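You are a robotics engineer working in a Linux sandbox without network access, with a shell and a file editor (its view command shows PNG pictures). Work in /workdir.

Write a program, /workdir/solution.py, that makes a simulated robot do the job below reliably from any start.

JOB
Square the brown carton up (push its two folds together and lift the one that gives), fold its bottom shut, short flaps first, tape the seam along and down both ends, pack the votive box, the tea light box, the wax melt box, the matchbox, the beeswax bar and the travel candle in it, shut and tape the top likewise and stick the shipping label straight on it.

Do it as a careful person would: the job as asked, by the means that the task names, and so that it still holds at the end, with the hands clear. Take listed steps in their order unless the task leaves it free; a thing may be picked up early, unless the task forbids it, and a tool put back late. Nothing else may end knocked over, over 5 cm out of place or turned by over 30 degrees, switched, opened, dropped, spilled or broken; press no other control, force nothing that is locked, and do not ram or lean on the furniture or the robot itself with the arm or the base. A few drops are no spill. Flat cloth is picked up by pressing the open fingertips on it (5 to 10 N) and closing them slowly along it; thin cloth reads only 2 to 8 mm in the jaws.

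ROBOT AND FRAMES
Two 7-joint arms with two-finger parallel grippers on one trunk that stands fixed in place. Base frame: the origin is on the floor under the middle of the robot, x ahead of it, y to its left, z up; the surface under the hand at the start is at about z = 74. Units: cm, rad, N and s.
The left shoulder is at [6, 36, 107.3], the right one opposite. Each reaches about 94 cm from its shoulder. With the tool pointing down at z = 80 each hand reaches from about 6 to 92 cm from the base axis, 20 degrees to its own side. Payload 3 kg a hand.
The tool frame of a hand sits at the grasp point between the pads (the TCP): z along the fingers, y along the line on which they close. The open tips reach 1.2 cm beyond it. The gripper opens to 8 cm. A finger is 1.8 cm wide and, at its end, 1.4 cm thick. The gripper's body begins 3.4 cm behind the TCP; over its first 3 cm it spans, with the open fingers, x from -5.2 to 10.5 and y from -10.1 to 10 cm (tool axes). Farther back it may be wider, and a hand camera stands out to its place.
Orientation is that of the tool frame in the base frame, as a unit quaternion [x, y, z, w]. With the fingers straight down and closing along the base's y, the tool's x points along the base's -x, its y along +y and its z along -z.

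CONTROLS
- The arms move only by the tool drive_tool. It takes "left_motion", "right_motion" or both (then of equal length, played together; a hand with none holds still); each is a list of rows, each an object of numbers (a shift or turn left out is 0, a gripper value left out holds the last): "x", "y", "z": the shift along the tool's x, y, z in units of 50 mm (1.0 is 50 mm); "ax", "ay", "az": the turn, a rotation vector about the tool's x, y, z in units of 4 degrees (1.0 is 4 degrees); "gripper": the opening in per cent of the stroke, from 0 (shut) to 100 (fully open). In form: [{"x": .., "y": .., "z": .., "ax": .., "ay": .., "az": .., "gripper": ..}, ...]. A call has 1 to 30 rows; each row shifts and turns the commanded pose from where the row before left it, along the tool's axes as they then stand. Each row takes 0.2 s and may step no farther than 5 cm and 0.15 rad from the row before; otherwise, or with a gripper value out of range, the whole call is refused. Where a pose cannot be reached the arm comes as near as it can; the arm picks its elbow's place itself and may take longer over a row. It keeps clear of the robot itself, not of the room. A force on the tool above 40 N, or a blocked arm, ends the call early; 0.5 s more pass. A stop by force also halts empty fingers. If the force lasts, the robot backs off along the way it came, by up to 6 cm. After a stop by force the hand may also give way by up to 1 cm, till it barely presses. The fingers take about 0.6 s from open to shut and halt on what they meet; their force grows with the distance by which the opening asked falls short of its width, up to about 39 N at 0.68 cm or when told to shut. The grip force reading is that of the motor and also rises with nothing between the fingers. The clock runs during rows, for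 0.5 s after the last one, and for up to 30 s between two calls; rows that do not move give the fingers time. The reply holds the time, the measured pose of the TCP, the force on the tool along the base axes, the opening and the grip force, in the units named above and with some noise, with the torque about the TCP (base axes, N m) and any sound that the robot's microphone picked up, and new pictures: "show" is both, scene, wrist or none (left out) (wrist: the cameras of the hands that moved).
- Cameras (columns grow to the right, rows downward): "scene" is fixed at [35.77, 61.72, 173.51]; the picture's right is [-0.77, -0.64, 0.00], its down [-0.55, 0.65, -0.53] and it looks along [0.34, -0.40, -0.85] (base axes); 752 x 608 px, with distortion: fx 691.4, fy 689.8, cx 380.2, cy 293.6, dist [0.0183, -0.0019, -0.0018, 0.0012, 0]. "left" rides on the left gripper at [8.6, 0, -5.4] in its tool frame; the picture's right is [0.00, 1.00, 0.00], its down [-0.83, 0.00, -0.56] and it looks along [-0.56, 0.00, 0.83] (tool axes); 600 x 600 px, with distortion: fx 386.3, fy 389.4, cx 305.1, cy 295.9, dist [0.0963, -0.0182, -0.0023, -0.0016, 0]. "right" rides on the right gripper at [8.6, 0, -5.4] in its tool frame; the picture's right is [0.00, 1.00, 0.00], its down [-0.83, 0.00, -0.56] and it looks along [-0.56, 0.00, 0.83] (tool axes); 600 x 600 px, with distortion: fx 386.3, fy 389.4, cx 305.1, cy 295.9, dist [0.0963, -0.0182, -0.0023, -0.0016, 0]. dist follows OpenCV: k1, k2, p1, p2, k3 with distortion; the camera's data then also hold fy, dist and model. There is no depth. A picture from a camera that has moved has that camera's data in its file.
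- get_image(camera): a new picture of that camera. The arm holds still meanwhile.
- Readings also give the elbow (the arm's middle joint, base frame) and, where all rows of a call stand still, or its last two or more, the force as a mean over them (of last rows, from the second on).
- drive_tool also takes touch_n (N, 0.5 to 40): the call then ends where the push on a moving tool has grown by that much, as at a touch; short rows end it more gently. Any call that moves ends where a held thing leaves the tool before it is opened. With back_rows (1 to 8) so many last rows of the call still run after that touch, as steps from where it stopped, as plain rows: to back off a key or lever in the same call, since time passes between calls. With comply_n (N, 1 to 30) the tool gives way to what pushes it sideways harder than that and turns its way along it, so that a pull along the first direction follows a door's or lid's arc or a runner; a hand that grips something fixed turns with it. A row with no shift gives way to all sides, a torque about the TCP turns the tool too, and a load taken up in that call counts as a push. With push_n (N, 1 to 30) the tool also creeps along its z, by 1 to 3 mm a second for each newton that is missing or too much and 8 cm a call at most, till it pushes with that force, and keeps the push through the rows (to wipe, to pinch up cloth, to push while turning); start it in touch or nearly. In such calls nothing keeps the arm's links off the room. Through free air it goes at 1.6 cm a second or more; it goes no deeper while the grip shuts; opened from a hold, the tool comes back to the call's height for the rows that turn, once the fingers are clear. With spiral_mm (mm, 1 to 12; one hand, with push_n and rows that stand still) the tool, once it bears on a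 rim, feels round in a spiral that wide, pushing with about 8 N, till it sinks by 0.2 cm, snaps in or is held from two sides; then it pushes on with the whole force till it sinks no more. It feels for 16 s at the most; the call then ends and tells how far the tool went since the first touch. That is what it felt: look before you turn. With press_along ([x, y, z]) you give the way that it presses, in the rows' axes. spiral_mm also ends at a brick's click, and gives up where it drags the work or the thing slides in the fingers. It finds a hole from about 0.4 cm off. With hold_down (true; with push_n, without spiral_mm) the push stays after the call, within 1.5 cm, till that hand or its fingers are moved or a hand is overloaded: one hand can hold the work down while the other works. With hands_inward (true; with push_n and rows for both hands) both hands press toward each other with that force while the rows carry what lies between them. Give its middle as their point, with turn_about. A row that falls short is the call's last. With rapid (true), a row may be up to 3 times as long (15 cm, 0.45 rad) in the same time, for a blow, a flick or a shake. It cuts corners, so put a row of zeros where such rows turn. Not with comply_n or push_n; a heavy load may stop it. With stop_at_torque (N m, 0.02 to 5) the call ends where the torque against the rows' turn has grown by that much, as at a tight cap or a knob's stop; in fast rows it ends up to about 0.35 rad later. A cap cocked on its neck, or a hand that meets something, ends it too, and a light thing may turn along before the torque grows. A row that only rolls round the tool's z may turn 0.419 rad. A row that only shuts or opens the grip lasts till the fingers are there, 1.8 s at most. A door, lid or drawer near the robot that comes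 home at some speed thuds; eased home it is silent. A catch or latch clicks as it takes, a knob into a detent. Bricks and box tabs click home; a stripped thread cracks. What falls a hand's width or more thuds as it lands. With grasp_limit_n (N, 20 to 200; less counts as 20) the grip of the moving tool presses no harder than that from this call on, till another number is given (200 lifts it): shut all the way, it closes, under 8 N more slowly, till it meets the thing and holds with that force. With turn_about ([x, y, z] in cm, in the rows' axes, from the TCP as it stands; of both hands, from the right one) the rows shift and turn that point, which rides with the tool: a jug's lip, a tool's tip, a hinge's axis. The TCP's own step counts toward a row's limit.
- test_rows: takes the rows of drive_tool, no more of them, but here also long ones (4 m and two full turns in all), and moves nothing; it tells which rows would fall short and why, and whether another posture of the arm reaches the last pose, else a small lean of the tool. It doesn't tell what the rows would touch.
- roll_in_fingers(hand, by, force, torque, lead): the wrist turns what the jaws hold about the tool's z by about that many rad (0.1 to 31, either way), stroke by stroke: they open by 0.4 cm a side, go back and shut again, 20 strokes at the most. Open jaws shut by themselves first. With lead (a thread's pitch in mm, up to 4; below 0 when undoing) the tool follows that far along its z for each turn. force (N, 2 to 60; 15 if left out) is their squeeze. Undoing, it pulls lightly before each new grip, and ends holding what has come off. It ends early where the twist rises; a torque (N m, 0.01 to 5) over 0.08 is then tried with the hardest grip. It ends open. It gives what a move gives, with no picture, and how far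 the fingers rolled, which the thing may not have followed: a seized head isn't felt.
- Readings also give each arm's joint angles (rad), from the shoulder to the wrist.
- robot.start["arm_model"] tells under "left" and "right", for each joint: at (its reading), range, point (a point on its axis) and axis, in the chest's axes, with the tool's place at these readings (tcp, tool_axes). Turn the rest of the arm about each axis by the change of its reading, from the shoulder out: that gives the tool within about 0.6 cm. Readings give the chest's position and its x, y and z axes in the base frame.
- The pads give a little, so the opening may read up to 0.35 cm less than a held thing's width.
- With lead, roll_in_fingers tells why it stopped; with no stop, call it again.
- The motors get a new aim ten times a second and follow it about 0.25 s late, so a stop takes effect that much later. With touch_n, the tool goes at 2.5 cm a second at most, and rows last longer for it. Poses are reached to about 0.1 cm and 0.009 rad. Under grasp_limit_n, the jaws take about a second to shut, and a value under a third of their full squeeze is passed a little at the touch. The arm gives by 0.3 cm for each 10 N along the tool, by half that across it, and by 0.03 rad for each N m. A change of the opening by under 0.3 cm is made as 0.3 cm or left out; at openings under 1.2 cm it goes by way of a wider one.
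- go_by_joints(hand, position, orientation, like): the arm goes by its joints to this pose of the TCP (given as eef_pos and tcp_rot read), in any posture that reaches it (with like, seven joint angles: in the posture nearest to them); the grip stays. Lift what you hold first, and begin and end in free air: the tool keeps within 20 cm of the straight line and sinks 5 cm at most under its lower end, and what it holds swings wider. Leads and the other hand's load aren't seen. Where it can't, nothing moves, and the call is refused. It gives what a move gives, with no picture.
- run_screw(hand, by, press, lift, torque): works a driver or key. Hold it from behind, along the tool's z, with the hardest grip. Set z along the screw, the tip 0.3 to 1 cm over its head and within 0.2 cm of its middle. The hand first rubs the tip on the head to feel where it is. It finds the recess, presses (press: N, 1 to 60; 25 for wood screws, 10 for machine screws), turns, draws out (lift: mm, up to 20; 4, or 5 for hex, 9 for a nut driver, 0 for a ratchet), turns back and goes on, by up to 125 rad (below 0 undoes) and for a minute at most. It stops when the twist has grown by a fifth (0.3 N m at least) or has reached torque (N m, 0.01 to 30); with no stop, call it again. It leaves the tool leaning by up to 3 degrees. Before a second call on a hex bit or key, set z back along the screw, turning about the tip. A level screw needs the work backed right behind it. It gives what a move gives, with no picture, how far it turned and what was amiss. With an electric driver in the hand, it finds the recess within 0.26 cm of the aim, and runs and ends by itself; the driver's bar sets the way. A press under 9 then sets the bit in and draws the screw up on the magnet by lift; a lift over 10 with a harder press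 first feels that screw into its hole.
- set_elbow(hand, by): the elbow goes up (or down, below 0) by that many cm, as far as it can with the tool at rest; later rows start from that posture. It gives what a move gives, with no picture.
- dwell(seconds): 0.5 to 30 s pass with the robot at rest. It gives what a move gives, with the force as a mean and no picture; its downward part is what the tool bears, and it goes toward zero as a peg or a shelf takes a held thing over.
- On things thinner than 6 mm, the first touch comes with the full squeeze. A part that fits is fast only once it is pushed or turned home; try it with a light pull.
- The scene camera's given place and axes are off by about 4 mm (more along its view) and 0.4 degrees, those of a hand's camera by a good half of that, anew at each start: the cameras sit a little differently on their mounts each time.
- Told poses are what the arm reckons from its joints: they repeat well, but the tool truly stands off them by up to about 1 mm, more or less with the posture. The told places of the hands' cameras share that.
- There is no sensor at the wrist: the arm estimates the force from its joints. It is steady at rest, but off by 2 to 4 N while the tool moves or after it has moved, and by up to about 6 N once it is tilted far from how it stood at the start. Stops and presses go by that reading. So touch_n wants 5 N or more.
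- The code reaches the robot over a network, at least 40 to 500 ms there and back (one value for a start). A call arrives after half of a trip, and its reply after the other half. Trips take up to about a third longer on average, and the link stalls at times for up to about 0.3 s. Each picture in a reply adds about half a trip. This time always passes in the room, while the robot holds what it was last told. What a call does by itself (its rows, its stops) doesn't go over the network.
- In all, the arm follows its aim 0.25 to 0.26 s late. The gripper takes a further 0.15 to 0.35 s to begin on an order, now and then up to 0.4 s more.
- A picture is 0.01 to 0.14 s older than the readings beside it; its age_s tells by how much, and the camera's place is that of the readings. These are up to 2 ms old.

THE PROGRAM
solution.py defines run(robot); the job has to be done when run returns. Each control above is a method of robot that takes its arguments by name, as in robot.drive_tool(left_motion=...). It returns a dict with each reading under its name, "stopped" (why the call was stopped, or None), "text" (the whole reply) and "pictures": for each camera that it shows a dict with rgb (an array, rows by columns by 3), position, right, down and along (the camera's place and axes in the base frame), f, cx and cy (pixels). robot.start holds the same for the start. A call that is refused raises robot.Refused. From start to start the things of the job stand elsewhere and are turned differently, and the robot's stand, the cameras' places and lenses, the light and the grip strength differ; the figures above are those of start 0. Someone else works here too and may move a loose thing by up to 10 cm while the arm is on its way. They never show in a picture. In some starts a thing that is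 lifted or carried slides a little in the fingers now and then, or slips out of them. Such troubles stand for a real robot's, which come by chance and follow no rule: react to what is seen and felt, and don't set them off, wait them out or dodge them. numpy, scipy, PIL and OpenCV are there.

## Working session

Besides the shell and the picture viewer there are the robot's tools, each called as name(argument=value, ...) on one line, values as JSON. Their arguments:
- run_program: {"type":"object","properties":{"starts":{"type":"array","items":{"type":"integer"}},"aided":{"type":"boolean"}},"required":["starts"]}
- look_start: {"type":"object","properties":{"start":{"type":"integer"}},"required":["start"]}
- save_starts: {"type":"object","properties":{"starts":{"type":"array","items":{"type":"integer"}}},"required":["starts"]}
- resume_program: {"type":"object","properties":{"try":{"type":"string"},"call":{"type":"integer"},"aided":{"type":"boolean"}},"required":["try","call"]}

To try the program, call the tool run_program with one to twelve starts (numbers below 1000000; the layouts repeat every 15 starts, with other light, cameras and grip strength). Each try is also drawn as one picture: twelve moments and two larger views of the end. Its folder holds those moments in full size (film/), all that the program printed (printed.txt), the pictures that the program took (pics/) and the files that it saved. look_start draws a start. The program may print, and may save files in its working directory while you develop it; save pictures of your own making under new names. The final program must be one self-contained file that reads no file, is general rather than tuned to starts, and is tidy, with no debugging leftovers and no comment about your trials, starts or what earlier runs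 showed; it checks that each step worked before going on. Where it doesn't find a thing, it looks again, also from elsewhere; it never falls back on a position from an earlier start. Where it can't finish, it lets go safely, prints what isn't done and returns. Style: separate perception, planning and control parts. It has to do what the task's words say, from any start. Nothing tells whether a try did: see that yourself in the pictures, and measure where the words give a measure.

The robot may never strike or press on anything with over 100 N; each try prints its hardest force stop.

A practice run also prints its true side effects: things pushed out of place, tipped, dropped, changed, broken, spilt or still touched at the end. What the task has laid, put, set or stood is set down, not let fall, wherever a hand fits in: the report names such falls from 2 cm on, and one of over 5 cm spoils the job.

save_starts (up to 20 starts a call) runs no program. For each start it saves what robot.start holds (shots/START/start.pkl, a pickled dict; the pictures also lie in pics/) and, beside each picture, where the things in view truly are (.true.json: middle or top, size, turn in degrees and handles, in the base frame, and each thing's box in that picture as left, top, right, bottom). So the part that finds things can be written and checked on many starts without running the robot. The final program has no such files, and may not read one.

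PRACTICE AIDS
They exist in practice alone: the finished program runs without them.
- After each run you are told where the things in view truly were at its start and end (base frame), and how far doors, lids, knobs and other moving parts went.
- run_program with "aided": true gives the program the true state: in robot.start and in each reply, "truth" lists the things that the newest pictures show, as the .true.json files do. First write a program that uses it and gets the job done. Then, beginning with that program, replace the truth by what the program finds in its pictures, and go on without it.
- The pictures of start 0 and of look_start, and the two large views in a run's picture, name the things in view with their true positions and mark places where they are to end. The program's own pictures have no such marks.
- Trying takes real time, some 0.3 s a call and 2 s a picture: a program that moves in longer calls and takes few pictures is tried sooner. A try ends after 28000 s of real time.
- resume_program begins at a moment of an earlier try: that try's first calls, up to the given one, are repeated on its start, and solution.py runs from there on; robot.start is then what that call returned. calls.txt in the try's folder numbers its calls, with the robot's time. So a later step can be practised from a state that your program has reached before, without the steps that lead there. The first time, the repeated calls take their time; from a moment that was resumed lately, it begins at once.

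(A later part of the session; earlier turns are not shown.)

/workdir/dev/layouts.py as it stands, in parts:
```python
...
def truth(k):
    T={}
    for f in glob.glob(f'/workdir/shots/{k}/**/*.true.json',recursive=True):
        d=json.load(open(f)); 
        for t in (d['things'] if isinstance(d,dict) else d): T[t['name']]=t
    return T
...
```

```bash
cd /workdir; cat dev/c_plan.py
```

```text
from a_core import *  #D


# ======================================================================================================================
# Planning: reach, clearance, and the poses of the hands in each step
# ======================================================================================================================

def spare_reach(hand, pose):
    """How much farther the arm could stretch at this pose."""
    along = pose.R[:, 2]
    wrist = pose.p - 21.0 * along - SHOULDER[hand]
    return 71.2 - math.hypot(np.linalg.norm(np.cross(wrist, along)) - 8.8, wrist @ along)


def lean(R):
    """Split a tool frame into the swing of its fingers from straight down (a rotation vector) and the camera's heading."""
    axis = np.cross(-Z, R[:, 2])
    swing = axis * math.atan2(np.linalg.norm(axis), -R[2, 2]) / max(np.linalg.norm(axis), 1e-9)
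    return swing, bearing(Rotation.from_rotvec(-swing).apply(R[:, 0]))


def wrist_roll(hand, pose):
    """About how far the last joint stands from the middle of its range, which ends at 164 either way."""
    return wrap(lean(pose.R)[1] - bearing(pose.p - SHOULDER[hand]) - 135 * SIDE[hand])


def plain_posture(hand, pose):
    """Rough joint angles for the pose with the elbow up."""
    turn, roll = bearing(pose.p - SHOULDER[hand]), wrist_roll(hand, pose)
    return [-SIDE[hand] * turn, 0, 0, 126, 0, 57, SIDE[hand] * roll - 45]


def swing_over(hand, start, goal):
    """Waypoints from one pose to another that turn the hand the way its last joint allows."""
    (swing0, camera0), (swing1, _) = lean(start.R), lean(goal.R)
    turn = (wrist_roll(hand, goal) + bearing(goal.p - SHOULDER[hand])
            - wrist_roll(hand, start) - bearing(start.p - SHOULDER[hand]))
    count = int(max(abs(turn), math.degrees(np.linalg.norm(swing1 - swing0))) / 22.4) + 1
    return [Pose(start.p + (goal.p - start.p) * share,
                 Rotation.from_rotvec(swing0 + (swing1 - swing0) * share).as_matrix() @ tool_axes(-Z, heading(camera0 + turn * share)),
                 goal.jaw) for share in np.arange(1, count + 1) / count]


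def eye_pose(eye, target):
    """The open hand with its camera at `eye` and the target a little off the picture's middle, clear of the fingers."""
    sight = unit(np.subtract(target, eye))
    ahead = heading(bearing(sight))
    return Pose.placing([8.6, 0, -5.4], eye, rot(np.cross(Z, ahead), 24) @ tool_axes(sight, -ahead), 8)


def gap(points, others):
    return float(cKDTree(points).query(others)[0].min(initial=99))


def hand_gap(pose, jaw, points):
    """The least distance from the hand's parts to any of the points."""
    boxes, local = hand_boxes(jaw), pose.local(points)
    local = local[np.linalg.norm(local, axis=1) < 20]
    beyond = np.maximum(boxes[:, :1] - local, local - boxes[:, 1:])
    return float((np.linalg.norm(np.maximum(beyond, 0), axis=2) + np.minimum(beyond.max(axis=2), 0)).min(initial=99))


def wrist_gap(hand, pose, points):
    """The least distance from the wrist and the forearm to any of the points."""
    along, wrist = pose.R[:, 2], pose.at(0, 0, -21)
    inner = wrist + 8.8 * unit(np.cross(along, np.cross(SHOULDER[hand] - wrist, along)))
    back = unit(SHOULDER[hand] - inner)
    return min(float(np.linalg.norm(points - centre, axis=1).min(initial=99)) - radius
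               for centre, radius in ((pose.at(0, 0, -14), 5), (wrist, 6), (inner, 7.5), (inner + 10 * back, 6), (inner + 20 * back, 5)))


def fold_fingers(carton, lane):
    """Both shut hands outside the folds of the nearly flat carton, `lane` along the tube from its middle."""
    axis, across, low = carton.axis, carton.across, TABLE + TIP + 0.1
    left, right = carton.hinge + lane * axis + (LONG + 1.7) * across, carton.fold(carton.skew) + lane * axis - 1.7 * across
    return {LEFT: Pose([*left[:2], low], tool_axes(-Z, across), 0),
            RIGHT: Pose([*right[:2], max(low + 0.05, right[2] - 0.4)], tool_axes(-Z, -across), 0)}


def plan_lane(carton, obstacles):
    """Where along the folds the fingers have most room: (merit, room, lane)."""
    choices = []
    for lane in np.arange(-3, 3.1, 1.0):
        room = min(min(hand_gap(pose, 0, obstacles), spare_reach(hand, pose), 1.2) for hand, pose in fold_fingers(carton, lane).items())
        choices.append((room - abs(lane) / 15, room, lane))
    return max(choices)


def plan_drag(carton, obstacles):
    """The shift of the flat carton that leaves room for the fingers at both folds."""
    tree, body, choices = cKDTree(obstacles), cloud(carton.parts()), []
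    present = tree.query(body)[0].min()
    for by in (left * Y - back * X for back in range(0, 13, 2) for left in range(-4, 5)):
        if carton.hinge[0] + by[0] > 60 or not by[0]:
            free = min(tree.query(body + share * by, distance_upper_bound=2)[0].min() for share in (0.5, 1))
            choices.append((plan_lane(carton.shifted(by), obstacles)[0] + min(free - min(present, 1), 0) - np.linalg.norm(by) / 40, by))
    return max(choices, key=lambda choice: choice[0])[1]


def brace_pose(carton):
    """The left fingers against the left fold, the hand leaning away from the wall that rises there."""
    corner = carton.hinge + (LONG - 0.4 + 0.5 * ramp(carton.skew, 45, 85)) * carton.across + 0.7 * Z
    return Pose.placing([-0.9, 0, TIP], corner, rot(carton.axis, -28) @ tool_axes(-Z, carton.across), 0)


def hook_pose(carton, skew, sink=0.0):
    """The right hand over the raised fold: one fingertip on the back wall, the other outside the right wall."""
    across, tilt, half = carton.across, 20, 2.0
    fingers, closing = sin(tilt) * across - cos(tilt) * Z, cos(tilt) * across + sin(tilt) * Z
    inner, outer, fold = TIP * fingers + half * closing, TIP * fingers - half * closing, carton.fold(skew)
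    height = fold[2] + CARD - sink - inner[2]
    drop = fold[2] - (height + outer[2])
    by_tip = (drop * cos(skew) - CARD) / sin(skew)
    by_pad = (drop + CARD / 2) * sin(tilt) / cos(tilt) - CARD * sin(skew)
    return Pose(fold * [1, 1, 0] + (min(by_tip, by_pad) - outer @ across) * across + height * Z, tool_axes(fingers, -carton.axis), 2 * half)


def plan_opening_shift(carton, obstacles):
    """Where to slide the half-open carton, so that the right arm can take its fold all the way over."""
    choices = []
    for back in range(0, 11):
        for right in range(2, 15):
            by = -back * X - right * carton.across
            moved = carton.shifted(by, 35)
            room = min(gap(cloud(moved.parts() + moved.shifted(0, 137).parts()), obstacles), hand_gap(brace_pose(moved), 0, obstacles))
            reach = spare_reach(RIGHT, hook_pose(moved, 137))
            if moved.hinge[0] > 60 or not back:
                choices.append((3 * min(room, 1.5) + min(reach, 4) - abs(moved.middle[0] - 67) / 8 - abs(moved.hinge[1] + 5) / 10, by))
    return max(choices, key=lambda choice: choice[0])[1]


GUN_GRASP = Pose(np.array([-4.2, -1.7, 1.3]) - ROLLER, DOWN)


def gun_grasp(gun):
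    return Pose(gun.at(*ROLLER), gun.R) * GUN_GRASP


def gun_frame(roller, travel, slope):
    """The gun with its roller at a point, the handle leading and `slope` degrees above level."""
    u, v = -cos(slope) * travel - sin(slope) * Z, -sin(slope) * travel + cos(slope) * Z
    return Pose(roller, np.column_stack([u, v, np.cross(u, v)]))


def plan_station(gun, obstacles):
    """Where the carton is to stand: within reach of both arms, clear of the goods and of the hand that takes the gun."""
    def merit(spot):
        walls, flared = (cloud(StandingCarton(True, *spot, 0, 90, 0, flap, 0, flap).parts()) for flap in (0, -100))
        reach = spare_reach(RIGHT, gun_frame([spot[0] + LONG / 2 + 4, spot[1], TABLE + 5], -X, 87) * GUN_GRASP)
        return (min(gap(walls, obstacles), hand_gap(gun_grasp(gun), 6, walls), 4) + min(gap(flared, obstacles), 5) / 3
                + min(reach, 1.5) - abs(spot[0] - 63) / 4 - abs(spot[1] - 9) / 8)

    return Pose.level(*max(((x, y) for x in (61, 62, 63) for y in range(4, 15)), key=merit), TABLE, 0)


def on_flap(crease, inward, R, angle, reach):
    """The pose whose shut fingertips touch the outer face of a flap, `reach` from its crease."""
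    along, normal = cos(angle) * Z + sin(angle) * inward, sin(angle) * Z - cos(angle) * inward
    bulge = np.abs(normal @ R[:, :2]) @ [0.9, 1.4]
    return Pose.placing([0, 0, TIP], crease + reach * along + (CARD + bulge) * normal, R, 0)


# The goods go into two stacks in the lane that the short flaps leave free, in this order. For each: its place across
# the carton, its height over the floor, the lean of the hand, and how far off the good's middle the hand grips.
SLOTS = {TEA: (-0.8, 0.0, 25, 2.0), VOTIVE: (3.7, 0.0, 28, 0.0), CANDLE: (-4.2, 3.4, -5, 0.0),
         WAX: (3.2, 4.2, 18, 0.0), MATCHES: (-4.0, 7.1, 0, 0.0), BEESWAX: (3.3, 7.0, 10, 0.0)}


def slot_pose(carton, name):
    return carton.floor * Pose.level(0, *SLOTS[name][:2], 90)


def grip_on(name, tilt, offset=0.0, turn=0.0, roll=0.0):
    """The hand in the frame of a good, opened a little wider: leaning back from its camera by `tilt`, sideways by `roll`."""
    length, width, height = SIZE[name]
    skew = 0 if name == CANDLE else wrap(turn, 90)
    jaw = ((width if abs(wrap(turn, 180)) < 45 else length) + 1.8 * abs(sin(skew))) / cos(skew) + 2.0 + 2 * abs(sin(roll))
    level = max(height - (0.3 if name == TEA and offset > 0 else 0.7), TIP * cos(tilt) + 0.9 * abs(sin(tilt)) + (jaw / 2 + 1.4) * abs(sin(roll)) + 0.25)
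    return Pose([*(offset * heading(turn - skew))[:2], level], rot(Z, turn) @ rot(X, roll) @ rot(Y, -tilt) @ tool_axes(-Z, X), jaw)


def judge_grip(pose, obstacles):
    """Above zero where the left hand can take this grip; the larger, the more room it has."""
    limits = min(spare_reach(LEFT, pose) - 0.6, (156 - abs(wrist_roll(LEFT, pose))) / 20, 9.2 - pose.jaw, 1.0)
    if limits < -1:
        return limits
    lowest = pose.carry(np.vstack([box(*corners) for corners in hand_boxes(0)[:3]]))[:, 2].min()
    return min(limits, lowest - TABLE - 0.3, wrist_gap(LEFT, pose, obstacles) - 1,
               *(hand_gap(pose.backed(back), min(pose.jaw, 8), obstacles) - 0.3 for back in (0, 2.5, 5, 8)))


def packing_grip(name, good, obstacles):
    """The grip that takes the good just as it is to be set in the carton, with its merit."""
    grips = [grip_on(name, *SLOTS[name][2:], turn) for turn in range(0, 360, {CANDLE: 15, VOTIVE: 90}.get(name, 180))]
    merit, _, best = max((judge_grip(good * grip, obstacles), -abs(wrist_roll(LEFT, good * grip) + 30), k) for k, grip in enumerate(grips))
    return merit, grips[best]


def fetching_grip(name, good, obstacles):
    """The plainest grip that takes the good at all, with its merit."""
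    choices, best = [], (-99, -9, None)
    for turn in range(0, 360, 15 if name == CANDLE else 90):
        end = 1.1 - SIZE[name][0 if turn % 180 == 0 else 1] / 2
        for skew, offset in [(0, 0)] if name == CANDLE else [(s, o) for s in (0, -12, 12, -24, 24) for o in (0, end / 2, end)]:
            choices += [(abs(tilt) / 60 + abs(skew) / 20 + abs(offset) / 5 + abs(roll) / 16, tilt, offset, turn + skew, roll)
                        for tilt in (0, -10, -20, -27, 10, 20, 30, 40, 50) for roll in (0, -6, 6, -12, 12)]
    for cost, *shape in sorted(choices):
        if 1 - cost < best[0]:
            break
        grip = grip_on(name, *shape)
        merit = judge_grip(good * grip, obstacles)
        best = max(best, (min(merit, 0.3) * 8 - 2.4 + merit - cost, merit, grip), key=lambda choice: choice[0])
    return best[1:]


def goods_cloud(goods, but=None):
    return cloud([pose.carry(good_shape(name)) for name, pose in goods.items() if name != but])


def packed_after(name, goods):
    return {other: pose for other, pose in goods.items() if list(SLOTS).index(other) > list(SLOTS).index(name)}


def awkward_goods(goods, fixed):
    """Those that cannot be taken for packing when their turn comes."""
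    return [name for name in SLOTS if name in goods
            and packing_grip(name, goods[name], np.vstack([fixed, goods_cloud(packed_after(name, goods))]))[0] < 0.3]


def hidden_goods(goods, fixed):
    """Those that cannot even be fetched when their turn comes."""
    return [name for name in awkward_goods(goods, fixed)
            if fetching_grip(name, goods[name], np.vstack([fixed, goods_cloud(packed_after(name, goods))]))[0] < 0.6]


def plan_staging(name, goods, grip, fixed, table_end):
    """A free place on the table where a good can be set down from this grip and be taken up again for packing."""
    obstacles = np.vstack([fixed, goods_cloud(goods, name)])
    left_by_then = np.vstack([fixed, goods_cloud(packed_after(name, goods))])
    tree, roll = cKDTree(obstacles[:, :2]), wrist_roll(LEFT, goods[name] * grip)
    clearance = {(x, y): tree.query((x, y))[0] for x in np.arange(58, 82, 1.5) for y in np.arange(min(table_end - 6, 68), 26, -1.5)}
    spots = sorted((spot for spot in clearance if clearance[spot] > SIZE[name][1] / 2 + 1.2),
                   key=lambda spot: abs(spot[0] - 66) / 12 + abs(spot[1] - 48) / 20 - min(clearance[spot], 8))
    allowed = set(awkward_goods(goods, fixed)) - {name}
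    for room, count in ((0.6, 40), (0.1, 150)):
        for spot in spots[:count]:
            places = [Pose.level(*spot, TABLE, goods[name].yaw + turn) for turn in range(0, 360, 20)]
            for place in sorted(places, key=lambda place: abs(wrist_roll(LEFT, place * grip) - roll)):
                if (tree.query(goods_cloud({name: place})[:, :2])[0].min() > 1.2 and judge_grip(place * grip, obstacles) > min(room, 9.1 - grip.jaw)
                        and packing_grip(name, place, left_by_then)[0] > room + 0.3 and set(awkward_goods({**goods, name: place}, fixed)) <= allowed):
                    return place
    return None


def plan_fetch(awkward, goods, present, reserved, table_end):
    """Which good to move, by which grip and where to: an awkward one, or else a neighbour that is in its way."""
    def grip_for(name, without=None):
        return fetching_grip(name, goods[name], np.vstack([present, goods_cloud({n: goods[n] for n in goods if n != without}, name)]))

    choices = [(name, *grip_for(name)) for name in awkward]
    name, merit, _ = max(choices, key=lambda choice: choice[1])
    if merit < 0.3:
        neighbours = [n for n in goods if n not in awkward and np.linalg.norm(goods[n].p - goods[name].p) < 15]
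        choices += [(n, *grip_for(n)) for n in neighbours if grip_for(name, n)[0] > merit + 0.2]
    for name, merit, grip in sorted(choices, key=lambda choice: -choice[1]):
        place = merit > -0.5 and plan_staging(name, goods, grip, np.vstack([present, reserved]), table_end)
        if place:
            return name, grip, place
    return None


# The right hand points nearly level for the label, which it can only with the forearm rolled over: elbow out, or in.
LABEL_POSTURES = [-60, 60, 55, 120, -135, 30, 0], [68, 62, -62, 120, 135, 35, -170]


def label_axes(forward, pitch):
    return tool_axes(cos(pitch) * forward - sin(pitch) * Z, np.cross(forward, Z))


def label_pinch(label):
    """The hand on the label's free end, which it bends up as it shuts."""
    R = label_axes(label.R[:, 0], 40)
    return Pose(label.at(2.85 - LABEL_LENGTH / 2, 0, 0.3) - 1.85 * R[:, 2], R, 4.8)


def laying_pose(place, slope):
    """The hand that holds the label's near end up at a slope, while its far end touches its place."""
    e1, length = place.R[:, 0], 10.35 - 0.6 * ramp(slope, 35, 14) ** 2
    return Pose(place.at(LABEL_LENGTH / 2 + 0.3, 0, 0) + length * (sin(slope) * Z - cos(slope) * e1), label_axes(e1, 50 + 8 * ramp(slope, 35, 18)))
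```

```bash
cd /workdir; cat dev/b_see.py; cat dev/dbg2.py dev/build.py
```

```text
from a_core import *  #D


# ======================================================================================================================
# Perception: colour masks from the hand cameras, and silhouettes of the models fitted to them
# ======================================================================================================================

# Range of hue and least saturation, once the table has been balanced to grey.
COLOUR = {TEA: (195, 228, 0.2), VOTIVE: (250, 295, 0.17), WAX: (100, 160, 0.17), MATCHES: (-18, 16, 0.3),
          BEESWAX: (34, 58, 0.55), CANDLE: (34, 58, 0.55), "card": (20, 46, 0.3), "red": (-18, 16, 0.5), "tape": (16, 38, 0.67)}


def reported_pose(reply, hand):
    return Pose(reply[hand + "_eef_pos"], Rotation.from_quat(reply[hand + "_tcp_rot"]).as_matrix())


def grown(mask, pixels):
    """The mask dilated by so many pixels, or eroded where that is below zero."""
    kernel = cv2.getStructuringElement(cv2.MORPH_ELLIPSE, (2 * abs(pixels) + 1,) * 2)
    return (cv2.dilate if pixels > 0 else cv2.erode)(mask.astype(np.uint8), kernel) > 0


def blobs(mask, least=60):
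    """Convex outlines of the mask's connected parts, largest first."""
    contours = cv2.findContours(mask.astype(np.uint8), cv2.RETR_EXTERNAL, cv2.CHAIN_APPROX_SIMPLE)[0]
    return [cv2.convexHull(c) for c in sorted(contours, key=cv2.contourArea, reverse=True) if cv2.contourArea(c) > least]


class View:
    """One picture of a hand camera, undistorted and balanced against the table's colour `white`."""

    def __init__(self, reply, hand, white=None):
        picture = reply["pictures"][hand]
        self.lens = np.array([[picture["f"], 0, picture["cx"]], [0, picture.get("fy", picture["f"]), picture["cy"]], [0, 0, 1]])
        self.camera = Pose(picture["position"], np.column_stack([picture[axis] for axis in ("right", "down", "along")]))
        rgb = cv2.undistort(np.ascontiguousarray(picture["rgb"]), self.lens, np.array(picture.get("dist", [0] * 5), float))
        rgb = cv2.GaussianBlur(rgb.astype(np.float32), (0, 0), 1.0)
        self.shape = rgb.shape[:2]
        self.pixels = np.dstack(np.meshgrid(np.arange(self.shape[1]), np.arange(self.shape[0])))
        self.ground = self.on_level(self.pixels, TABLE)
        frame = np.pad(np.zeros(np.subtract(self.shape, 8), bool), 4, constant_values=True)
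        self.hidden = frame | grown(self.draw([part for h in HANDS for part in self._robot_parts(reply, h, h == hand)]), 7)
        self.white = self._table_colour(rgb) if white is None else white
        self.rgb = (rgb / self.white).astype(np.float32)
        hue, self.saturation, self.value = cv2.split(cv2.cvtColor(self.rgb, cv2.COLOR_RGB2HSV))
        self.hue = (hue + 40) % 360 - 40

    @staticmethod
    def _robot_parts(reply, hand, own):
        pose, boxes = reported_pose(reply, hand), hand_boxes(reply[hand + "_gripper_width"])
        if own:
            return [pose.carry(box(*corners)) for corners in boxes[3:]]
        link = box((-7, -7, -7), (7, 7, 7))
        forearm = np.vstack([pose.at(0, 0, -21) + link, reply[hand + "_elbow"] + link])
        return [pose.carry(box(*corners)) for corners in (*boxes, ((-5, -5, -26), (5, 5, -11)))] + [forearm]

    def _table_colour(self, rgb):
        greyish = rgb.min(axis=2) > 0.7 * rgb.max(axis=2)
        return np.median(rgb[self.over_table(TABLE) & greyish & ~self.hidden], axis=0)

    def project(self, points):
        local = self.camera.local(points)
        depth = np.maximum(local[:, 2], 1.0)
        return local[:, :2] / depth[:, None] * self.lens.diagonal()[:2] + self.lens[:2, 2], depth

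    def on_level(self, pixels, z):
        """Where the rays through the pixels meet a level plane."""
        plane = (np.asarray(pixels, float) - self.lens[:2, 2]) / self.lens.diagonal()[:2]
        rays = plane @ self.camera.R[:, :2].T + self.camera.R[:, 2]
        return self.camera.p + rays * (z - self.camera.p[2]) / np.minimum(rays[..., 2:], -0.02)

    def over_table(self, z):
        """The pixels that show the working part of the table, for things of about that height."""
        x, y = np.moveaxis(self.on_level(self.pixels, z)[..., :2], -1, 0)
        return (self.ground[..., 0] > TABLE_EDGE - 3) & (x < 98) & (y > -62) & (y < 78)

    def fill(self, outlines):
        mask = np.zeros(self.shape, np.uint8)
        for outline in outlines:
            cv2.fillConvexPoly(mask, cv2.convexHull(np.round(outline).astype(np.int32)), 1)
        return mask > 0

    def draw(self, parts):
        return self.fill([self.project(part)[0] for part in parts if self.camera.local(part)[:, 2].max() > 1])

    def colour(self, name):
        low, high, saturation = COLOUR[name]
        return (self.hue > low) & (self.hue < high) & (self.saturation > saturation) & (self.value > 0.06)

    def middle(self, mask, z):
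        return self.on_level(self.pixels[mask].mean(axis=0), z)


class Sighting:
    """The mask of a thing in a view, with each pixel's signed distance from the mask's edge."""

    def __init__(self, view, mask, hidden=False):
        self.view, self.mask, self.hidden = view, mask, view.hidden | hidden
        outside, inside = (cv2.distanceTransform(m.astype(np.uint8), cv2.DIST_L2, 5) for m in (~mask, mask))
        self.field = cv2.GaussianBlur(np.clip(outside - inside + mask - 0.5, -150, 150).astype(np.float32), (0, 0), 1.0)

    def outline(self, parts):
        """Visible points of the parts' silhouette, as weights on their corners."""
        corners = self.view.project(np.vstack(parts))[0]
        weights, first = [], 0
        for part in parts:
            hull = first + cv2.convexHull(corners[first:first + len(part)].astype(np.float32), returnPoints=False).ravel()
            for a, b in zip(hull, np.roll(hull, 1)):
                count = min(int(np.linalg.norm(corners[a] - corners[b]) / 7 + 0.7), 200)
                shares = (np.arange(count) + 0.5) / max(count, 1)
                weights.append(np.zeros((count, len(corners))))
                weights[-1][:, a], weights[-1][:, b] = shares, 1 - shares
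            first += len(part)
        weights = np.vstack(weights)
        unseen = self.hidden | grown(self.view.draw(parts), -2)
        column, row = np.clip(np.round(weights @ corners), 0, np.subtract(self.view.shape[::-1], 1)).astype(int).T
        return weights[~unseen[row, column]]

    def overlap(self, parts):
        """How well a single part covers the mask, from 0 to 1; lower where much of it is out of sight."""
        drawn, seen = self.view.draw(parts), ~self.hidden
        whole = cv2.contourArea(cv2.convexHull(self.view.project(parts[0])[0].astype(np.float32))) + 1
        return (drawn & self.mask & seen).sum() / (((drawn | self.mask) & seen).sum() + 1) * min((drawn & seen).sum() / whole / 0.7, 1)

    def misses(self, parts, outline):
        """How far outside the mask each point of the outline lies, in cm."""
        corners, depth = self.view.project(np.vstack(parts))
        pixels = map_coordinates(self.field, (outline @ corners).T[::-1], output=float, order=1, mode="nearest")
        return pixels * (outline @ depth) / self.view.lens[0, 0]


def fit(model, guess, spread, sightings, scales=(2.5, 1.0, 0.4, 0.15)):
    """The values near `guess` for which the silhouette of model(values) fits best, and the share of it that fits."""
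    guess, spread = np.array(guess, float), np.array(spread, float)
    values = guess

    def misses(trial):
        parts = model(trial)
        return np.concatenate([sighting.misses(parts, outline) for sighting, outline in zip(sightings, outlines)])

    def residuals(change):
        miss = misses(guess + change * spread)
        return scale * np.r_[np.sign(miss) * np.sqrt(np.log1p((miss / scale) ** 2)), 1.5 * change]

    for scale in scales:
        outlines = [sighting.outline(model(values)) for sighting in sightings]
        if sum(map(len, outlines)) < 12:
            return guess, 0.0
        values = guess + spread * least_squares(residuals, (values - guess) / spread, max_nfev=12, ftol=1e-4).x
    return values, float(np.mean(np.abs(misses(values)) < 0.35))


def best_fit(model, guesses, spread, sightings, enough=0.85):
    """Fit from one guess after the other, until one fits well enough."""
    best = guesses[0], 0.0
    for guess in guesses:
        best = max(best, fit(model, guess, spread, sightings), key=lambda result: result[1])
        if best[1] > enough:
            break
    return best


def find_table_end(view):
    """The y at which the table ends on the left: the first sharp line that runs away from the robot, or the view's end."""
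    ys = np.arange(48, 86, 0.5)
    points = np.array([[x, y, TABLE] for y in ys for x in range(55, 92)])
    column, row = np.clip(np.round(view.project(points)[0]), 0, np.subtract(view.shape[::-1], 1)).astype(int).T
    colours = np.log(view.rgb[row, column] + 0.05).reshape(len(ys), -1, 3)
    seen = ~view.hidden[row, column].reshape(len(ys), -1)
    for k in range(len(ys) - 3):
        steps = np.abs(colours[k + 3] - colours[k]).max(axis=1)[seen[k] & seen[k + 3]]
        if len(steps) < 12 or np.percentile(steps, 30) > 0.1:
            return ys[k + 2]
    return ys[-1]


def card_sighting(view, covers):
    """Card and the tape on it. The floor has about the same colour, so outlines against it are left out, as against `covers`."""
    mask = grown(grown(view.colour("card"), -1), 3)
    return Sighting(view, grown(mask, -2), (view.ground[..., 0] < TABLE_EDGE) | grown(view.draw(covers), 4))


def nearby(values):
    """A guess, and others around it for a thing that may have been moved."""
    offsets = [(0, 0, 0)] + [(7 * cos(a), 7 * sin(a), 0) for a in range(0, 360, 60)] + [(0, 0, -20), (0, 0, 20)]
    return [np.r_[np.add(values[:3], offset), values[3:]] for offset in offsets]


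def find_flat_carton(view):
    """A first guess of the flat carton from the largest patch of plain card."""
    x, y, _ = np.moveaxis(view.ground, -1, 0)
    plain = view.colour("card") & ~view.colour("tape") & (x > TABLE_EDGE) & (np.abs(y) < 55) & view.over_table(TABLE)
    patches = blobs(grown(grown(grown(grown(plain, -1), 4), -8), 5), 5000)
    if not patches:
        return None
    (x, y), (width, height), angle = cv2.minAreaRect(view.on_level(patches[0][:, 0], TABLE + 1)[:, :2].astype(np.float32))
    yaw = wrap(angle + (90 if width > height else 0), 180)
    return LyingCarton(*(np.array([x, y]) - (LONG - SHORT) / 2 * heading(yaw + 90)[:2]), yaw, 2)


def fit_lying_carton(views, guess, covers=(), flat=False):
    sightings = [card_sighting(view, covers) for view in views]
    guesses = nearby(guess.values)
    guesses[1:1] = [[*guess.values[:3], skew] for skew in (() if flat else (2, 25, 50, 85))]
    values, quality = best_fit(lambda v: LyingCarton(*v).parts(), guesses, [6, 6, 15, 0.1 if flat else 20], sightings, 0.72)
    return LyingCarton(*values), quality


def fit_standing_carton(views, guess, covers=()):
    sightings = [card_sighting(view, covers) for view in views]
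    guesses = nearby(guess.values)
    guesses[1:1] = [guess.with_flaps(*flaps).values for flaps in ((0, 0), (78, 0), (78, 40), (90, 90), (78, -58), (0, -58))]
    values, quality = best_fit(lambda v: StandingCarton(guess.upright, *v).parts(), guesses, [6, 6, 15, 4, 12, 12, 12, 12], sightings, 0.7)
    return StandingCarton(guess.upright, *values), quality


def agreement(views, parts, covers):
    """The share of the parts' visible outline that lies on an edge of card; 1 where too little of it shows to tell."""
    sightings = [card_sighting(view, covers) for view in views]
    misses = np.concatenate([sighting.misses(parts, sighting.outline(parts)) for sighting in sightings])
    return float(np.mean(np.abs(misses) < 0.9)) if len(misses) > 25 else 1.0


def good_masks(view, name, hidden):
    """Patches of a good's colour, with the print and the glare on them filled in."""
    low, high = COLOUR[name][:2]
    strong = grown(grown(view.colour(name), -1), 1) & ~view.hidden & ~hidden
    pale = (view.hue > low - 8) & (view.hue < high + 8) & (view.saturation > 0.1) & (view.saturation < 0.35) & (view.value > 1.15)
    for outline in blobs(grown(grown(strong | pale | (view.saturation < 0.12) & (view.value > 1.55), 2), -2)):
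        mask = view.fill([outline])
        if (mask & strong).sum() > 0.15 * mask.sum():
            yield mask


def fit_good(view, name, level=TABLE, covers=()):
    """Every place in the view where the good fits, as (pose, quality), the best first; `covers` may hide it."""
    shape, hidden, found = good_shape(name), view.draw(covers), []

    def model(values):
        return [Pose.level(*values[:2], level, values[2]).carry(shape)]

    for mask in good_masks(view, name, hidden):
        x, y, _ = view.middle(mask, level + SIZE[name][2] / 2)
        if not (48 < x < 100 and -62 < y < 80 and 0.3 < mask.sum() / (view.draw(model([x, y, 0])).sum() + 1) < 2):
            continue
        sighting = Sighting(view, mask, hidden)
        for yaw in {CANDLE: [0], VOTIVE: [0, 45]}.get(name, [0, 60, 120]):
            values, share = fit(model, [x, y, yaw], [3, 3, 90], [sighting], (1.0, 0.5, 0.25, 0.12))
            found.append((Pose.level(*values[:2], level, values[2]), sighting.overlap(model(values)) * (1 + share) / 2))
    return sorted(found, key=lambda place: -place[1])


def find_goods(view, names, covers=()):
    """The goods that stand on the table in this view. Two of them share a colour, so each patch goes to the better fit."""
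    places = [(quality, name, pose) for name in names for pose, quality in fit_good(view, name, covers=covers) if quality > 0.62]
    found = {}
    for _, name, pose in sorted(places, key=lambda place: -place[0]):
        if name not in found and all(np.linalg.norm(pose.p - other.p) > 2.8 for other in found.values()):
            found[name] = pose
    return found


def fit_gun(views, guess=None):
    sightings = [Sighting(view, grown(grown(view.colour("red") | view.colour("tape"), 2), -2)) for view in views]
    guesses = [] if guess is None else [[*guess.p[:2], guess.yaw]]
    for view in views:
        reds = [view.middle(view.fill([outline]), GUN_LEVEL + 2) for outline in blobs(view.colour("red") & view.over_table(GUN_LEVEL), 300)[:4]]
        for hub, handle in ((a, b) for a in reds for b in reds if 7 < np.linalg.norm(a - b) < 16):
            yaw = bearing(hub - handle) - 11
            guesses.append([*(hub - rot(Z, yaw) @ GUN_ROLL.mean(axis=0))[:2], yaw])
    if not guesses:
        return None, 0.0

    def model(values):
        return [Pose.level(*values[:2], GUN_LEVEL, values[2]).carry(part) for part in (GUN_HANDLE, GUN_ROLL)]

    values, quality = best_fit(model, guesses, [5, 5, 20], sightings, 0.75)
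    return Pose.level(*values[:2], GUN_LEVEL, values[2]), quality


def fit_label(view, level=LABEL_LEVEL):
    """The label, as the patch of its size that is much whiter than what lies around it."""
    best, whiteness = (None, 0.0), view.value * (1 - view.saturation)

    def model(values):
        return [Pose.level(*values[:2], level, values[2]).carry(LABEL)]

    for brightness in (1.35, 1.2, 1.1, 1.55, 0.95):
        bright = (view.value > brightness) & (view.saturation < 0.22) & view.over_table(level) & ~view.hidden
        for outline in blobs(grown(grown(grown(grown(bright, -1), 1), 6), -6), 1500)[:4]:
            mask = view.fill([outline])
            x, y, _ = view.middle(mask, level)
            size = mask.sum() / (view.draw(model([x, y, 0])).sum() + 1)
            if not 0.6 < size < 1.4 or np.median(whiteness[grown(mask, 8) & ~grown(mask, 3)]) > 0.65 * np.median(whiteness[mask]):
                continue
            sighting = Sighting(view, mask)
            for yaw in (-30, 30):
                values, share = fit(model, [x, y, yaw], [3, 3, 60], [sighting], (1.0, 0.5, 0.25, 0.12))
                label = Pose.level(*values[:2], level, wrap(values[2], 180))
                best = max(best, (label, share * sighting.overlap(model(values))), key=lambda result: result[1])
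        if best[1] > 0.85:
            break
    return best
import os, pickle, sys, traceback
from c_plan import *  #D
DBG = dict(calls=0, shots=[], truth={}, resume=None, until=None, line=[], n=0, abort=False)
def say(s, end='; '):
    with open('log.txt', 'a') as f: f.write(s + end)
def count(control): DBG['calls'] += 1
def where(): return '<'.join(f'{t.name}' for t in reversed(traceback.extract_stack()[-7:-2]) if t.name not in ('follow','drive','move','shift','press','travel','swing','persist','run','<module>'))
def note(arms, why):
    if 'changed by as much' not in str(why): say(f"!{DBG['calls']} {where()}: {str(why)[:130]}")
def rep(a, tag=''):
    say(tag + ' ' + ' '.join((f"{h[0].upper()}{a.pose(h).p.round(1).tolist()}" if not tag else '') + f"F{a.force(h).round().astype(int).tolist()}w{a.jaw(h):.1f}" for h in HANDS).replace(', ', ','))
def tlog(t, tag):
    a = t.arms; r = t.roller()
    if r[0] > 12.8 and not a.sounds: return
    say(f"{r[0]:.1f},{r[2]:.1f}T{a.torque(RIGHT)@t.e2:.1f}F{a.force(RIGHT)[2]:.0f}" + (f"w{a.jaw(RIGHT):.1f}" if abs(a.jaw(RIGHT)-2.2) > 0.1 else '') + ''.join(s[0] for s in a.sounds), end=' ')
def keep(reply, hand, view):
    T = reply.get('truth') or []
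    T = {t['name']: t for t in (T['things'] if isinstance(T, dict) else T)}
    DBG['shots'] = DBG['shots'][-1:] + [T]; DBG['n'] = DBG['calls']
    pickle.dump((dict(reply), hand, view.white), open(f"v{DBG['calls']:03d}{hand[0]}.pkl", 'wb'))
def cmp_flat(name, pose, q):
    t = DBG['shots'][-1].get(name); n = name.split()[-1 if name[0] in 'rs' else 0][:3]
    if pose is None: return say(f"{n}@{DBG['n']} unseen")
    if not t: return say(f"{n} q{q:.2f}") if 0 < q < 0.7 else None
    e = (pose.p - t['centre'])[:2]; a = 0 if name == CANDLE else wrap(pose.yaw - t['yaw'], 90)
    if np.abs(e).max() > 0.45 or abs(a) > 3: say(f"{n} e{e[0]:.1f},{e[1]:.1f},{a:.0f}" + (f" q{q:.2f}" if q else ''))
def cmp_carton(c, q, views):
    T = {}
    for s in DBG['shots'][-len(views):]: T.update(s)
    o = f"C@{DBG['n']} q{q:.2f} " + ','.join(f'{v:.1f}' if i < 2 else f'{v:.0f}' for i, v in enumerate(c.values))
    try:
        t = T['brown carton']; w = [s['now'] for n, s in T.items() if n.endswith(('left wall', 'right wall'))]
        th = w[0] if w else 180 - T['brown carton back wall']['now']
        if isinstance(c, LyingCarton):
            e = c.hinge + 11 * c.across - t['centre']; o += f" e{e[0]:.1f},{e[1]:.1f},{wrap(c.values[2]-t['yaw']-90):.0f},{c.skew-th:.0f}"
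        else:
            e1 = heading(wrap(t['yaw'], 180)); f = np.array(t['centre']); e2 = np.cross(Z, e1)
            n = np.sign((c.rim.p - f) @ e2); e = c.rim.p - (f + n * e2 * (0.2 + 8 * sin(th)) + heading(t['yaw']) * 8 * cos(th))
            o += f" e{e[0]:.1f},{e[1]:.1f},{wrap(c.values[2]-t['yaw'],180):.0f} th{th:.0f} " 
        if np.abs(e[:2]).max() < 0.45 and q > 0.7: o = f"C{DBG['n']} " + (f"{c.values[0]:.0f},{c.values[1]:.0f},{c.values[2]:.0f} s{th:.0f}")
    except Exception: pass
    say(o)
def failed(job):
    e = sys.exc_info()[1]; say(f"\nFAILED@{DBG['calls']} {str(e)[:70]} " + ' '.join([f'{t.name}:{t.lineno}' for t in traceback.extract_tb(e.__traceback__)][1:-1])); rep(job.arms)
    if DBG['abort']: raise SystemExit
def see_packed(job, name):
    job.view(LEFT); t = DBG['shots'][-1].get(name)
    if t and (abs(job.carton.floor.local(t['centre'])[0]) > 0.9 or t['tilt'] > 3 or abs(job.carton.floor.local(t['centre'])[1] - (-3.5 if name == TEA else SLOTS[name][0])) > 0.5): say(f"in {job.carton.floor.local(t['centre']).round(1).tolist()} y{wrap(t['yaw']-job.carton.floor.yaw-90,90):.0f} t{t['tilt']}".replace(', ', ','))
def stage(job, what):
    say(f"\n[{DBG['calls']}] {what.split()[0]}:", end=' ')
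    pickle.dump({k: plain(v) for k, v in job.__dict__.items() if k not in ('arms', 'put_back')}, open(f"state{DBG['calls']}.pkl", 'wb'))
    DBG.setdefault('stages', []).append(what); pickle.dump(what, open(f"what{DBG['calls']}.pkl", 'wb'))
    return DBG['until'] is not None and DBG['until'] in what
def plain(v):
    if isinstance(v, dict): return {k: plain(x) for k, x in v.items()}
    if isinstance(v, Pose): return ('Pose', v.p, v.R)
    if isinstance(v, LyingCarton): return ('LyingCarton', *v.values)
    if isinstance(v, StandingCarton): return ('StandingCarton', v.upright, *v.values)
    return v
def unplain(v):
    if isinstance(v, dict): return {k: unplain(x) for k, x in v.items()}
    return globals()[v[0]](*v[1:]) if isinstance(v, tuple) else v
def restore(job, steps):
    if not DBG['resume']: return steps
    folder, n = DBG['resume']; DBG['calls'] = n
    job.__dict__.update(unplain(pickle.load(open(f'/workdir/runs/{folder}/state{n}.pkl', 'rb'))))
    what = pickle.load(open(f'/workdir/runs/{folder}/what{n}.pkl', 'rb'))
    return steps[[s[0] for s in steps].index(what):]
"""build.py [final] [key=value ...] -> /workdir/solution.py"""
import sys,re,os
os.chdir('/workdir/dev'); final='final' in sys.argv; out=[]
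for f in ['a_core','b_see','c_plan']+([] if final else ['dbg2'])+['d_control','e_job']:
    L=[l for l in open(f+'.py').read().split('\n') if not (l.endswith('#D') and (final or l.startswith('from ')))]
    out.append('\n'.join(L).strip('\n'))
s='\n\n\n'.join(out)+'\n'
if not final: s+=''.join(f"DBG[{a.split('=')[0]!r}] = {a.split('=',1)[1]}\n" for a in sys.argv[1:])
open('/workdir/solution.py','w').write(s); compile(s,'solution','exec'); print(len(s.split('\n')),'lines')
```

```bash
cd /workdir/dev; cat layouts.py | head -30; cat moves.py; cat tplan.py; cat mock.py; cat tv.py; ls ../runs | tail -22 | tr '\n' ' '; ls ../shots | tr '\n' ' '
```

```text
import json,glob,numpy as np,cv2,math
def truth(k):
    T={}
    for f in glob.glob(f'/workdir/shots/{k}/**/*.true.json',recursive=True):
        d=json.load(open(f)); 
        for t in (d['things'] if isinstance(d,dict) else d): T[t['name']]=t
    return T
if __name__=='__main__':
    S=2.6; tiles=[]
    col={'votive':(160,40,140),'tea':(200,110,20),'wax':(40,150,40),'matchbox':(30,30,220),'beeswax':(0,220,240),'travel':(60,160,200),'red':(0,90,255),'label':(60,60,60),'shipping':(255,255,255),'leaflet':(230,230,230)}
    for k in range(15):
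        im=np.full((int(75*S),int(135*S),3),170,np.uint8); P=lambda x,y:(int((78-y)*S),int((120-x)*S))
        for y in range(-50,80,10): cv2.line(im,P(45,y),P(120,y),(150,150,150) if y else (90,90,90),1)
        for x in range(50,120,10): cv2.line(im,P(x,-57),P(x,78),(150,150,150),1)
        T=truth(k)
        def box(c,yaw,u0,u1,v0,v1,color,th=-1):
            a=math.radians(yaw); u=np.array([math.cos(a),math.sin(a)]); v=np.array([-u[1],u[0]])
            cv2.drawContours(im,[np.array([P(*(np.array(c[:2])+u*p+v*q)) for p,q in((u0,v0),(u1,v0),(u1,v1),(u0,v1))])],0,color,th)
        c=T['brown carton']; box(c['centre'],c['yaw'],-11,27,-13.1,13.1,(90,130,170),1)
        for n,t in T.items():
            w=n.split()[0]
            if w=='red':
                box(t['centre'],t['yaw'],-15.3,-2.3,-2.8,-0.6,col[w]); box(t['centre'],t['yaw'],-1.5,9.1,-4.4,6.2,col[w]); box(t['centre'],t['yaw'],9,15.3,-6.2,-2,col[w])
            elif w in col and 'size' in t: s=t['size']; box(t['centre'],t['yaw'],-s[0]/2,s[0]/2,-s[1]/2,s[1]/2,col[w])
        cv2.putText(im,str(k),(3,14),0,0.5,(0,0,0),1); tiles.append(im)
    tiles.append(np.zeros_like(im))
    cv2.imwrite('/workdir/dev/m.png',np.vstack([np.hstack(tiles[i:i+4]) for i in range(0,16,4)]))
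import sys
from tv import *
for d in sys.argv[1:]:
  for d in sorted(glob.glob(f'/workdir/runs/{d}*')):
    last={}; o=[]
    for f in sorted(glob.glob(d+'/v*.pkl')):
        r=pickle.load(open(f,'rb'))[0]
        for n,t in tru(r).items():
            if n in SIZE or n=='red tape gun':
                p=np.array(t['centre'])
                if n in last and (np.linalg.norm(p-last[n][0])>1.5) and not (n in SIZE and p[1]<19 and 55<p[0]<70 and t.get('tilt',0)<5):
                    o.append(f"{f[-8:-4]} {n.split()[-1 if n[0]=='r' else 0][:3]} {(p-last[n][0]).round(1).tolist()}>{p.round().astype(int).tolist()} y{wrap(t['yaw']-last[n][1]):.0f}" + (f" t{t['tilt']}" if t.get('tilt') else ''))
                last[n]=p,t['yaw']
    print(d.split('/')[-1],'; '.join(o).replace(', ',','))
import time,pickle,sys
from c_plan import *
from layouts import truth
END=[67.5,67.5,67.5,57.5,57.5,67.5,78,57.5,57.5,57.5,67.5,57.5,57.5,67.5,57.5]
def sim(k,seed=None):
    T={**truth(k+15),**truth(k)}; t=T['brown carton']; yaw=t['yaw']+90
    c=LyingCarton(*(np.array(t['centre'])-11*heading(yaw+90))[:2],yaw,2)
    g=T.get('red tape gun'); gun=Pose.level(*g['centre'][:2],GUN_LEVEL,g['yaw']) if g else Pose.level(74,-22,GUN_LEVEL,5)
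    goods={n:Pose.level(*T[n]['centre'][:2],74,T[n]['yaw']) for n in SIZE}
    t0=time.time(); G=cloud([gun.carry(p) for p in GUN_PARTS]); st=plan_station(gun,G); o=f"{k}"
    C=cloud(StandingCarton(True,*st.p[:2],0,90,0,-58,0,-58).parts()); now=np.vstack([G,cloud(c.parts())])
    if seed is not None:
        r=np.random.default_rng(seed*15+k); n=list(SIZE)[r.integers(6)]
        while 1:
            p=goods[n].p+r.uniform(4,10)*heading(r.uniform(0,360)); P=Pose.level(*p,goods[n].yaw+r.uniform(-25,25))
            if gap(goods_cloud({n:P}),np.vstack([now,goods_cloud(goods,n)]))>1.5 and 57<p[0]<95 and p[1]<END[k]-4: break
        goods[n]=P; o+=f" [{n[:3]} {p[0]:.0f},{p[1]:.0f} D{np.linalg.norm((p-SHOULDER[LEFT])[:2]):.0f}]"
    def do(f,now):
        nonlocal o
        n,gr,pl=f; mer=judge_grip(goods[n]*gr,np.vstack([now,goods_cloud(goods,n)]))
        o+=f" {n[:3]}:{mer:.1f}t{math.degrees(math.asin(gr.R[2,0])):.0f}r{math.degrees(math.asin(gr.R[2,1])):.0f}>{pl.p[0]:.0f},{pl.p[1]:.0f}"; goods[n]=pl
    for i in range(7):
        aw=hidden_goods(goods,C)
        f=aw and plan_fetch(aw,goods,now,np.vstack([C,cloud(c.shifted(4*c.across).parts())]),END[k])
        if not f: break
        do(f,now)
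    o+=' |'; ok=True
    for n in SLOTS:
        for i in range(4):
            if packing_grip(n,goods[n],np.vstack([C,goods_cloud(goods,n)]))[0]>0: break
            f=plan_fetch([n],goods,np.vstack([G,C]),C,END[k])
            if not f: o+=f' NONE {n}'; ok=False; break
            do(f,C)
        del goods[n]
    return ok,o+f" {time.time()-t0:.0f}s"
if len(sys.argv)<2:
    for k in range(15): print(sim(k)[1])
else:
    n=0
    for s in range(int(sys.argv[1]),int(sys.argv[2])):
        for k in range(15):
            ok,o=sim(k,s); n+=1
            if not ok: print(o,flush=True)
    print(n,'cases')
"""Dry run of solution.py: kinematic robot, perception replaced by nominal answers; prints reach problems."""
import sys,os,pickle,types,numpy as np
from layouts import truth
os.makedirs('/tmp/mock',exist_ok=True); os.chdir('/tmp/mock')
G={}; exec(compile(open('/workdir/solution.py').read(),'solution.py','exec'),G); globals().update({k:v for k,v in G.items() if k[0]!='_'})
k=int(sys.argv[1]); T={**truth(k+15),**truth(k)}; S=pickle.load(open(f'/workdir/shots/{k}/start.pkl','rb'))
if 'DBG' in G: G['DBG'].update(resume=None,until=None); G['say']=G['keep']=G['tlog']=G['rep']=G['cmp_flat']=G['cmp_carton']=G['see_packed']=lambda *a,**k:None
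class R:
    Refused=type('Refused',(Exception,),{}); start=S; n=0; t=0
    P={h:reported_pose(S,h) for h in HANDS}; w={h:8 for h in HANDS}
    def reply(s):
        s.n+=1; r=dict(stopped=None,text='heard: rip, snap',pictures=S['pictures'])
        for h in HANDS: r.update({h+'_eef_pos':s.P[h].p,h+'_tcp_rot':Rotation.from_matrix(s.P[h].R).as_quat(),h+'_force':[0,0,0],h+'_torque':[0,-s.n*0.2,0],h+'_gripper_width':s.w[h],h+'_elbow':S[h+'_elbow']})
        return r
    def check(s,h):
        import traceback
        sp,ro=spare_reach(h,s.P[h]),wrist_roll(h,s.P[h]); f=[t.name for t in traceback.extract_stack()][-7:-3]
        if sp<0.5 and (h,f[0],f[1]) not in seen: seen.add((h,f[0],f[1])); print(' reach',h,f,s.P[h].p.round(),round(sp,1))
    def drive_tool(s,**a):
        for h in HANDS:
            for r in a.get(h+'_motion',[]):
                d=np.array([r[c] for c in 'xyz'])*5; v=np.array([r['a'+c] for c in 'xyz'])*np.radians(4); assert np.linalg.norm(d)<=5 and np.linalg.norm(v)<=.15
                s.P[h]=s.P[h]*Pose(d,Rotation.from_rotvec(v).as_matrix()); s.check(h)
                if 'gripper' in r:
                    s.w[h]=r['gripper']/12.5
                    if not r['gripper']: s.w[h]=2.2 if h==RIGHT else SIZE[G['cur']][1] if 'cur' in G else 0
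        s.t+=0.8+0.2*len(a.get('left_motion') or a['right_motion']); return s.reply()
    def go_by_joints(s,hand,position,orientation,like): s.P[hand]=Pose(position,Rotation.from_quat(orientation).as_matrix()); s.check(hand); s.t+=3; return s.reply()
    def get_image(s,camera): s.n+=1; return dict(text='',pictures=S['pictures'])
    def test_rows(s,**a): return dict(text='')
    def dwell(s,seconds): return s.reply()
seen=set(); t=T['brown carton']; yaw=t['yaw']+90; c0=LyingCarton(*(np.array(t['centre'])-11*heading(yaw+90))[:2],yaw,2)
g=T.get('red tape gun',dict(centre=[74,-22],yaw=5)); gun=Pose.level(*g['centre'][:2],GUN_LEVEL,g['yaw']); lab=Pose.level(*T['shipping label']['centre'],T['shipping label']['yaw']+90)
goods={n:Pose.level(*T[n]['centre'][:2],74,T[n]['yaw']) for n in SIZE}
G.update(View=lambda *a:types.SimpleNamespace(white=1),find_flat_carton=lambda v:c0,fit_lying_carton=lambda v,g,*a,**k:(g,1),fit_standing_carton=lambda v,g,*a,**k:(g,1),
  agreement=lambda *a:1,fit_gun=lambda *a:(gun,1),fit_label=lambda v,z=None:(lab if z is None else Pose.level(63,5.5,z,0),1),find_goods=lambda v,names,*a,**k:{n:goods[n] for n in names})
exec(open('/workdir/dev/mock_extra.py').read())
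J=G['Job']; pk,mv=J.pick,J.move_good
def pick(s,name,*a): G['cur']=name; return pk(s,name,*a)
def move(s,name,grip,place): mv(s,name,grip,place); goods[name]=place
J.pick,J.move_good=pick,move
r=R(); G['run'](r); print(r.n,'calls',round(r.t),'s')
import sys,pickle,glob
from b_see import *
from tsee import overlay
def load(run,n):
    f=glob.glob(f'/workdir/runs/{run}*/v{n:03d}*.pkl')[0]; r,h,w=pickle.load(open(f,'rb')); return View(r,h,w),r
def tru(r):
    T=r.get('truth') or []; return {t['name']:t for t in (T['things'] if isinstance(T,dict) else T)}
def show(ims,cols=4,w=330):
    ims=[cv2.resize(i,(w,w),interpolation=cv2.INTER_AREA) for i in ims]; ims+=[ims[0]*0]*(-len(ims)%cols)
    cv2.imwrite('/workdir/dev/m.png',np.vstack([np.hstack(ims[i:i+cols]) for i in range(0,len(ims),cols)]))
054_start1 055_start1 056_start1 057_start1 059_start1 060_start1 061_start1 062_start0 062_start2 062_start6 062_start9 063_start0 063_start2 063_start9 064_start0 065_start0 066_start18 066_start19 066_start20 066_start21 066_start22 067_start1 0 1 10 11 12 13 14 15 16 17 18 19 2 20 21 22 23 24 25 26 27 28 29 3 30 31 32 33 34 4 5 6 7 8 9 
```

```bash
cd /workdir/dev; python layouts.py; python - <<'E'
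from layouts import truth
for k in range(15):
    T={**truth(k+15),**truth(k)}; g=T.get('red tape gun'); l=T['shipping label']; f=[t for n,t in T.items() if 'feeder' in n or 'dispenser' in n]
    print(k, g and ([round(v) for v in g['centre'][:2]],round(g['yaw'])), [round(v) for v in l['centre'][:2]], round(l['yaw']+90), [(t['name'],[round(v) for v in t['centre']],t.get('size')) for t in f] if k<1 else '')
E
python moves.py 062 063 066
```

```text
0 ([80, -20], -4) [85, -37] 4 []
1 ([74, -19], 10) [78, -34] 0 
2 ([74, -17], 14) [77, -36] 3 
3 ([81, -26], 10) [72, -45] -4 
4 ([74, -29], -1) [80, -47] -7 
5 ([74, -19], 10) [78, -34] 0 
6 ([72, -8], 12) [91, -25] -6 
7 ([73, -30], 4) [77, -46] -25 
8 None [77, -46] 11 
9 ([74, -29], 10) [78, -44] 0 
10 ([74, -19], 10) [78, -34] 0 
11 ([74, -24], 10) [78, -39] 0 
12 None [78, -44] 0 
13 ([78, -18], 6) [69, -37] -27 
14 None [70, -45] 3 
062_start0 
062_start2 033l mat [-26.5,4.6,0.0]>[60,54,75] y1
062_start6 018l tea [8.2,-4.2,0.0]>[94,66,76] y4
062_start9 
063_start0 421l vot [-1.7,-47.5,-73.7]>[62,-37,3] y43 t90; 421l tea [9.8,-38.6,-72.7]>[74,-35,3] y101 t91; 421l wax [7.7,-50.8,-76.4]>[71,-40,4] y125 t90; 421l mat [3.1,-36.1,-80.9]>[66,-33,1] y121 t177; 421l bee [-6.3,-41.3,-80.4]>[57,-31,2] y157 t177; 421l tra [4.8,-31.5,-75.7]>[68,-29,4] y111 t157
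063_start2 026l mat [-26.4,4.6,0.0]>[60,54,75] y1; 460l vot [-26.5,0.0,-73.7]>[35,12,3] y-1 t6; 460l tea [-28.4,-0.4,-73.2]>[34,4,3] y-1 t167; 460l wax [-21.0,-0.2,-76.3]>[41,11,4] y-2 t141; 460l mat [-18.0,0.2,-80.0]>[43,4,2] y15 t177; 460l bee [-17.7,-0.2,-80.3]>[44,11,2] y-1 t177; 460l tra [-25.9,2.7,-72.9]>[36,7,7] y-138 t99
063_start9 026l vot [4.4,32.7,-73.7]>[62,60,2] y-32 t90; 056l wax [-15.6,26.4,-72.9]>[65,67,2] y-117 t90
066_start18 028l bee [-18.0,32.2,0.0]>[71,52,75] y-82
066_start19 029l mat [-34.2,13.3,0.0]>[58,36,75] y-19; 088l wax [0.3,1.7,0.0]>[71,28,75] y4; 340l wax [-5.5,20.4,0.0]>[66,48,75] y20; 394l bee [-15.5,24.5,0.0]>[66,49,75] y21; 470l gun [1.3,-1.0,0.0]>[76,-30,77] y11
066_start20 028l bee [-14.0,25.2,0.0]>[77,45,75] y105
066_start21 028l mat [-18.7,25.5,0.0]>[72,58,75] y-31; 046l bee [-19.6,20.6,0.0]>[69,68,75] y1; 284l tea [-28.3,-33.9,0.0]>[58,36,76] y178; 376l wax [7.3,-2.4,0.0]>[71,45,75] y0; 539l gun [4.9,0.8,0.0]>[77,-7,77] y0
066_start22 022l tra [7.8,-5.3,0.0]>[94,12,76] y-7; 040l wax [6.7,22.4,0.0]>[74,47,75] y20
```

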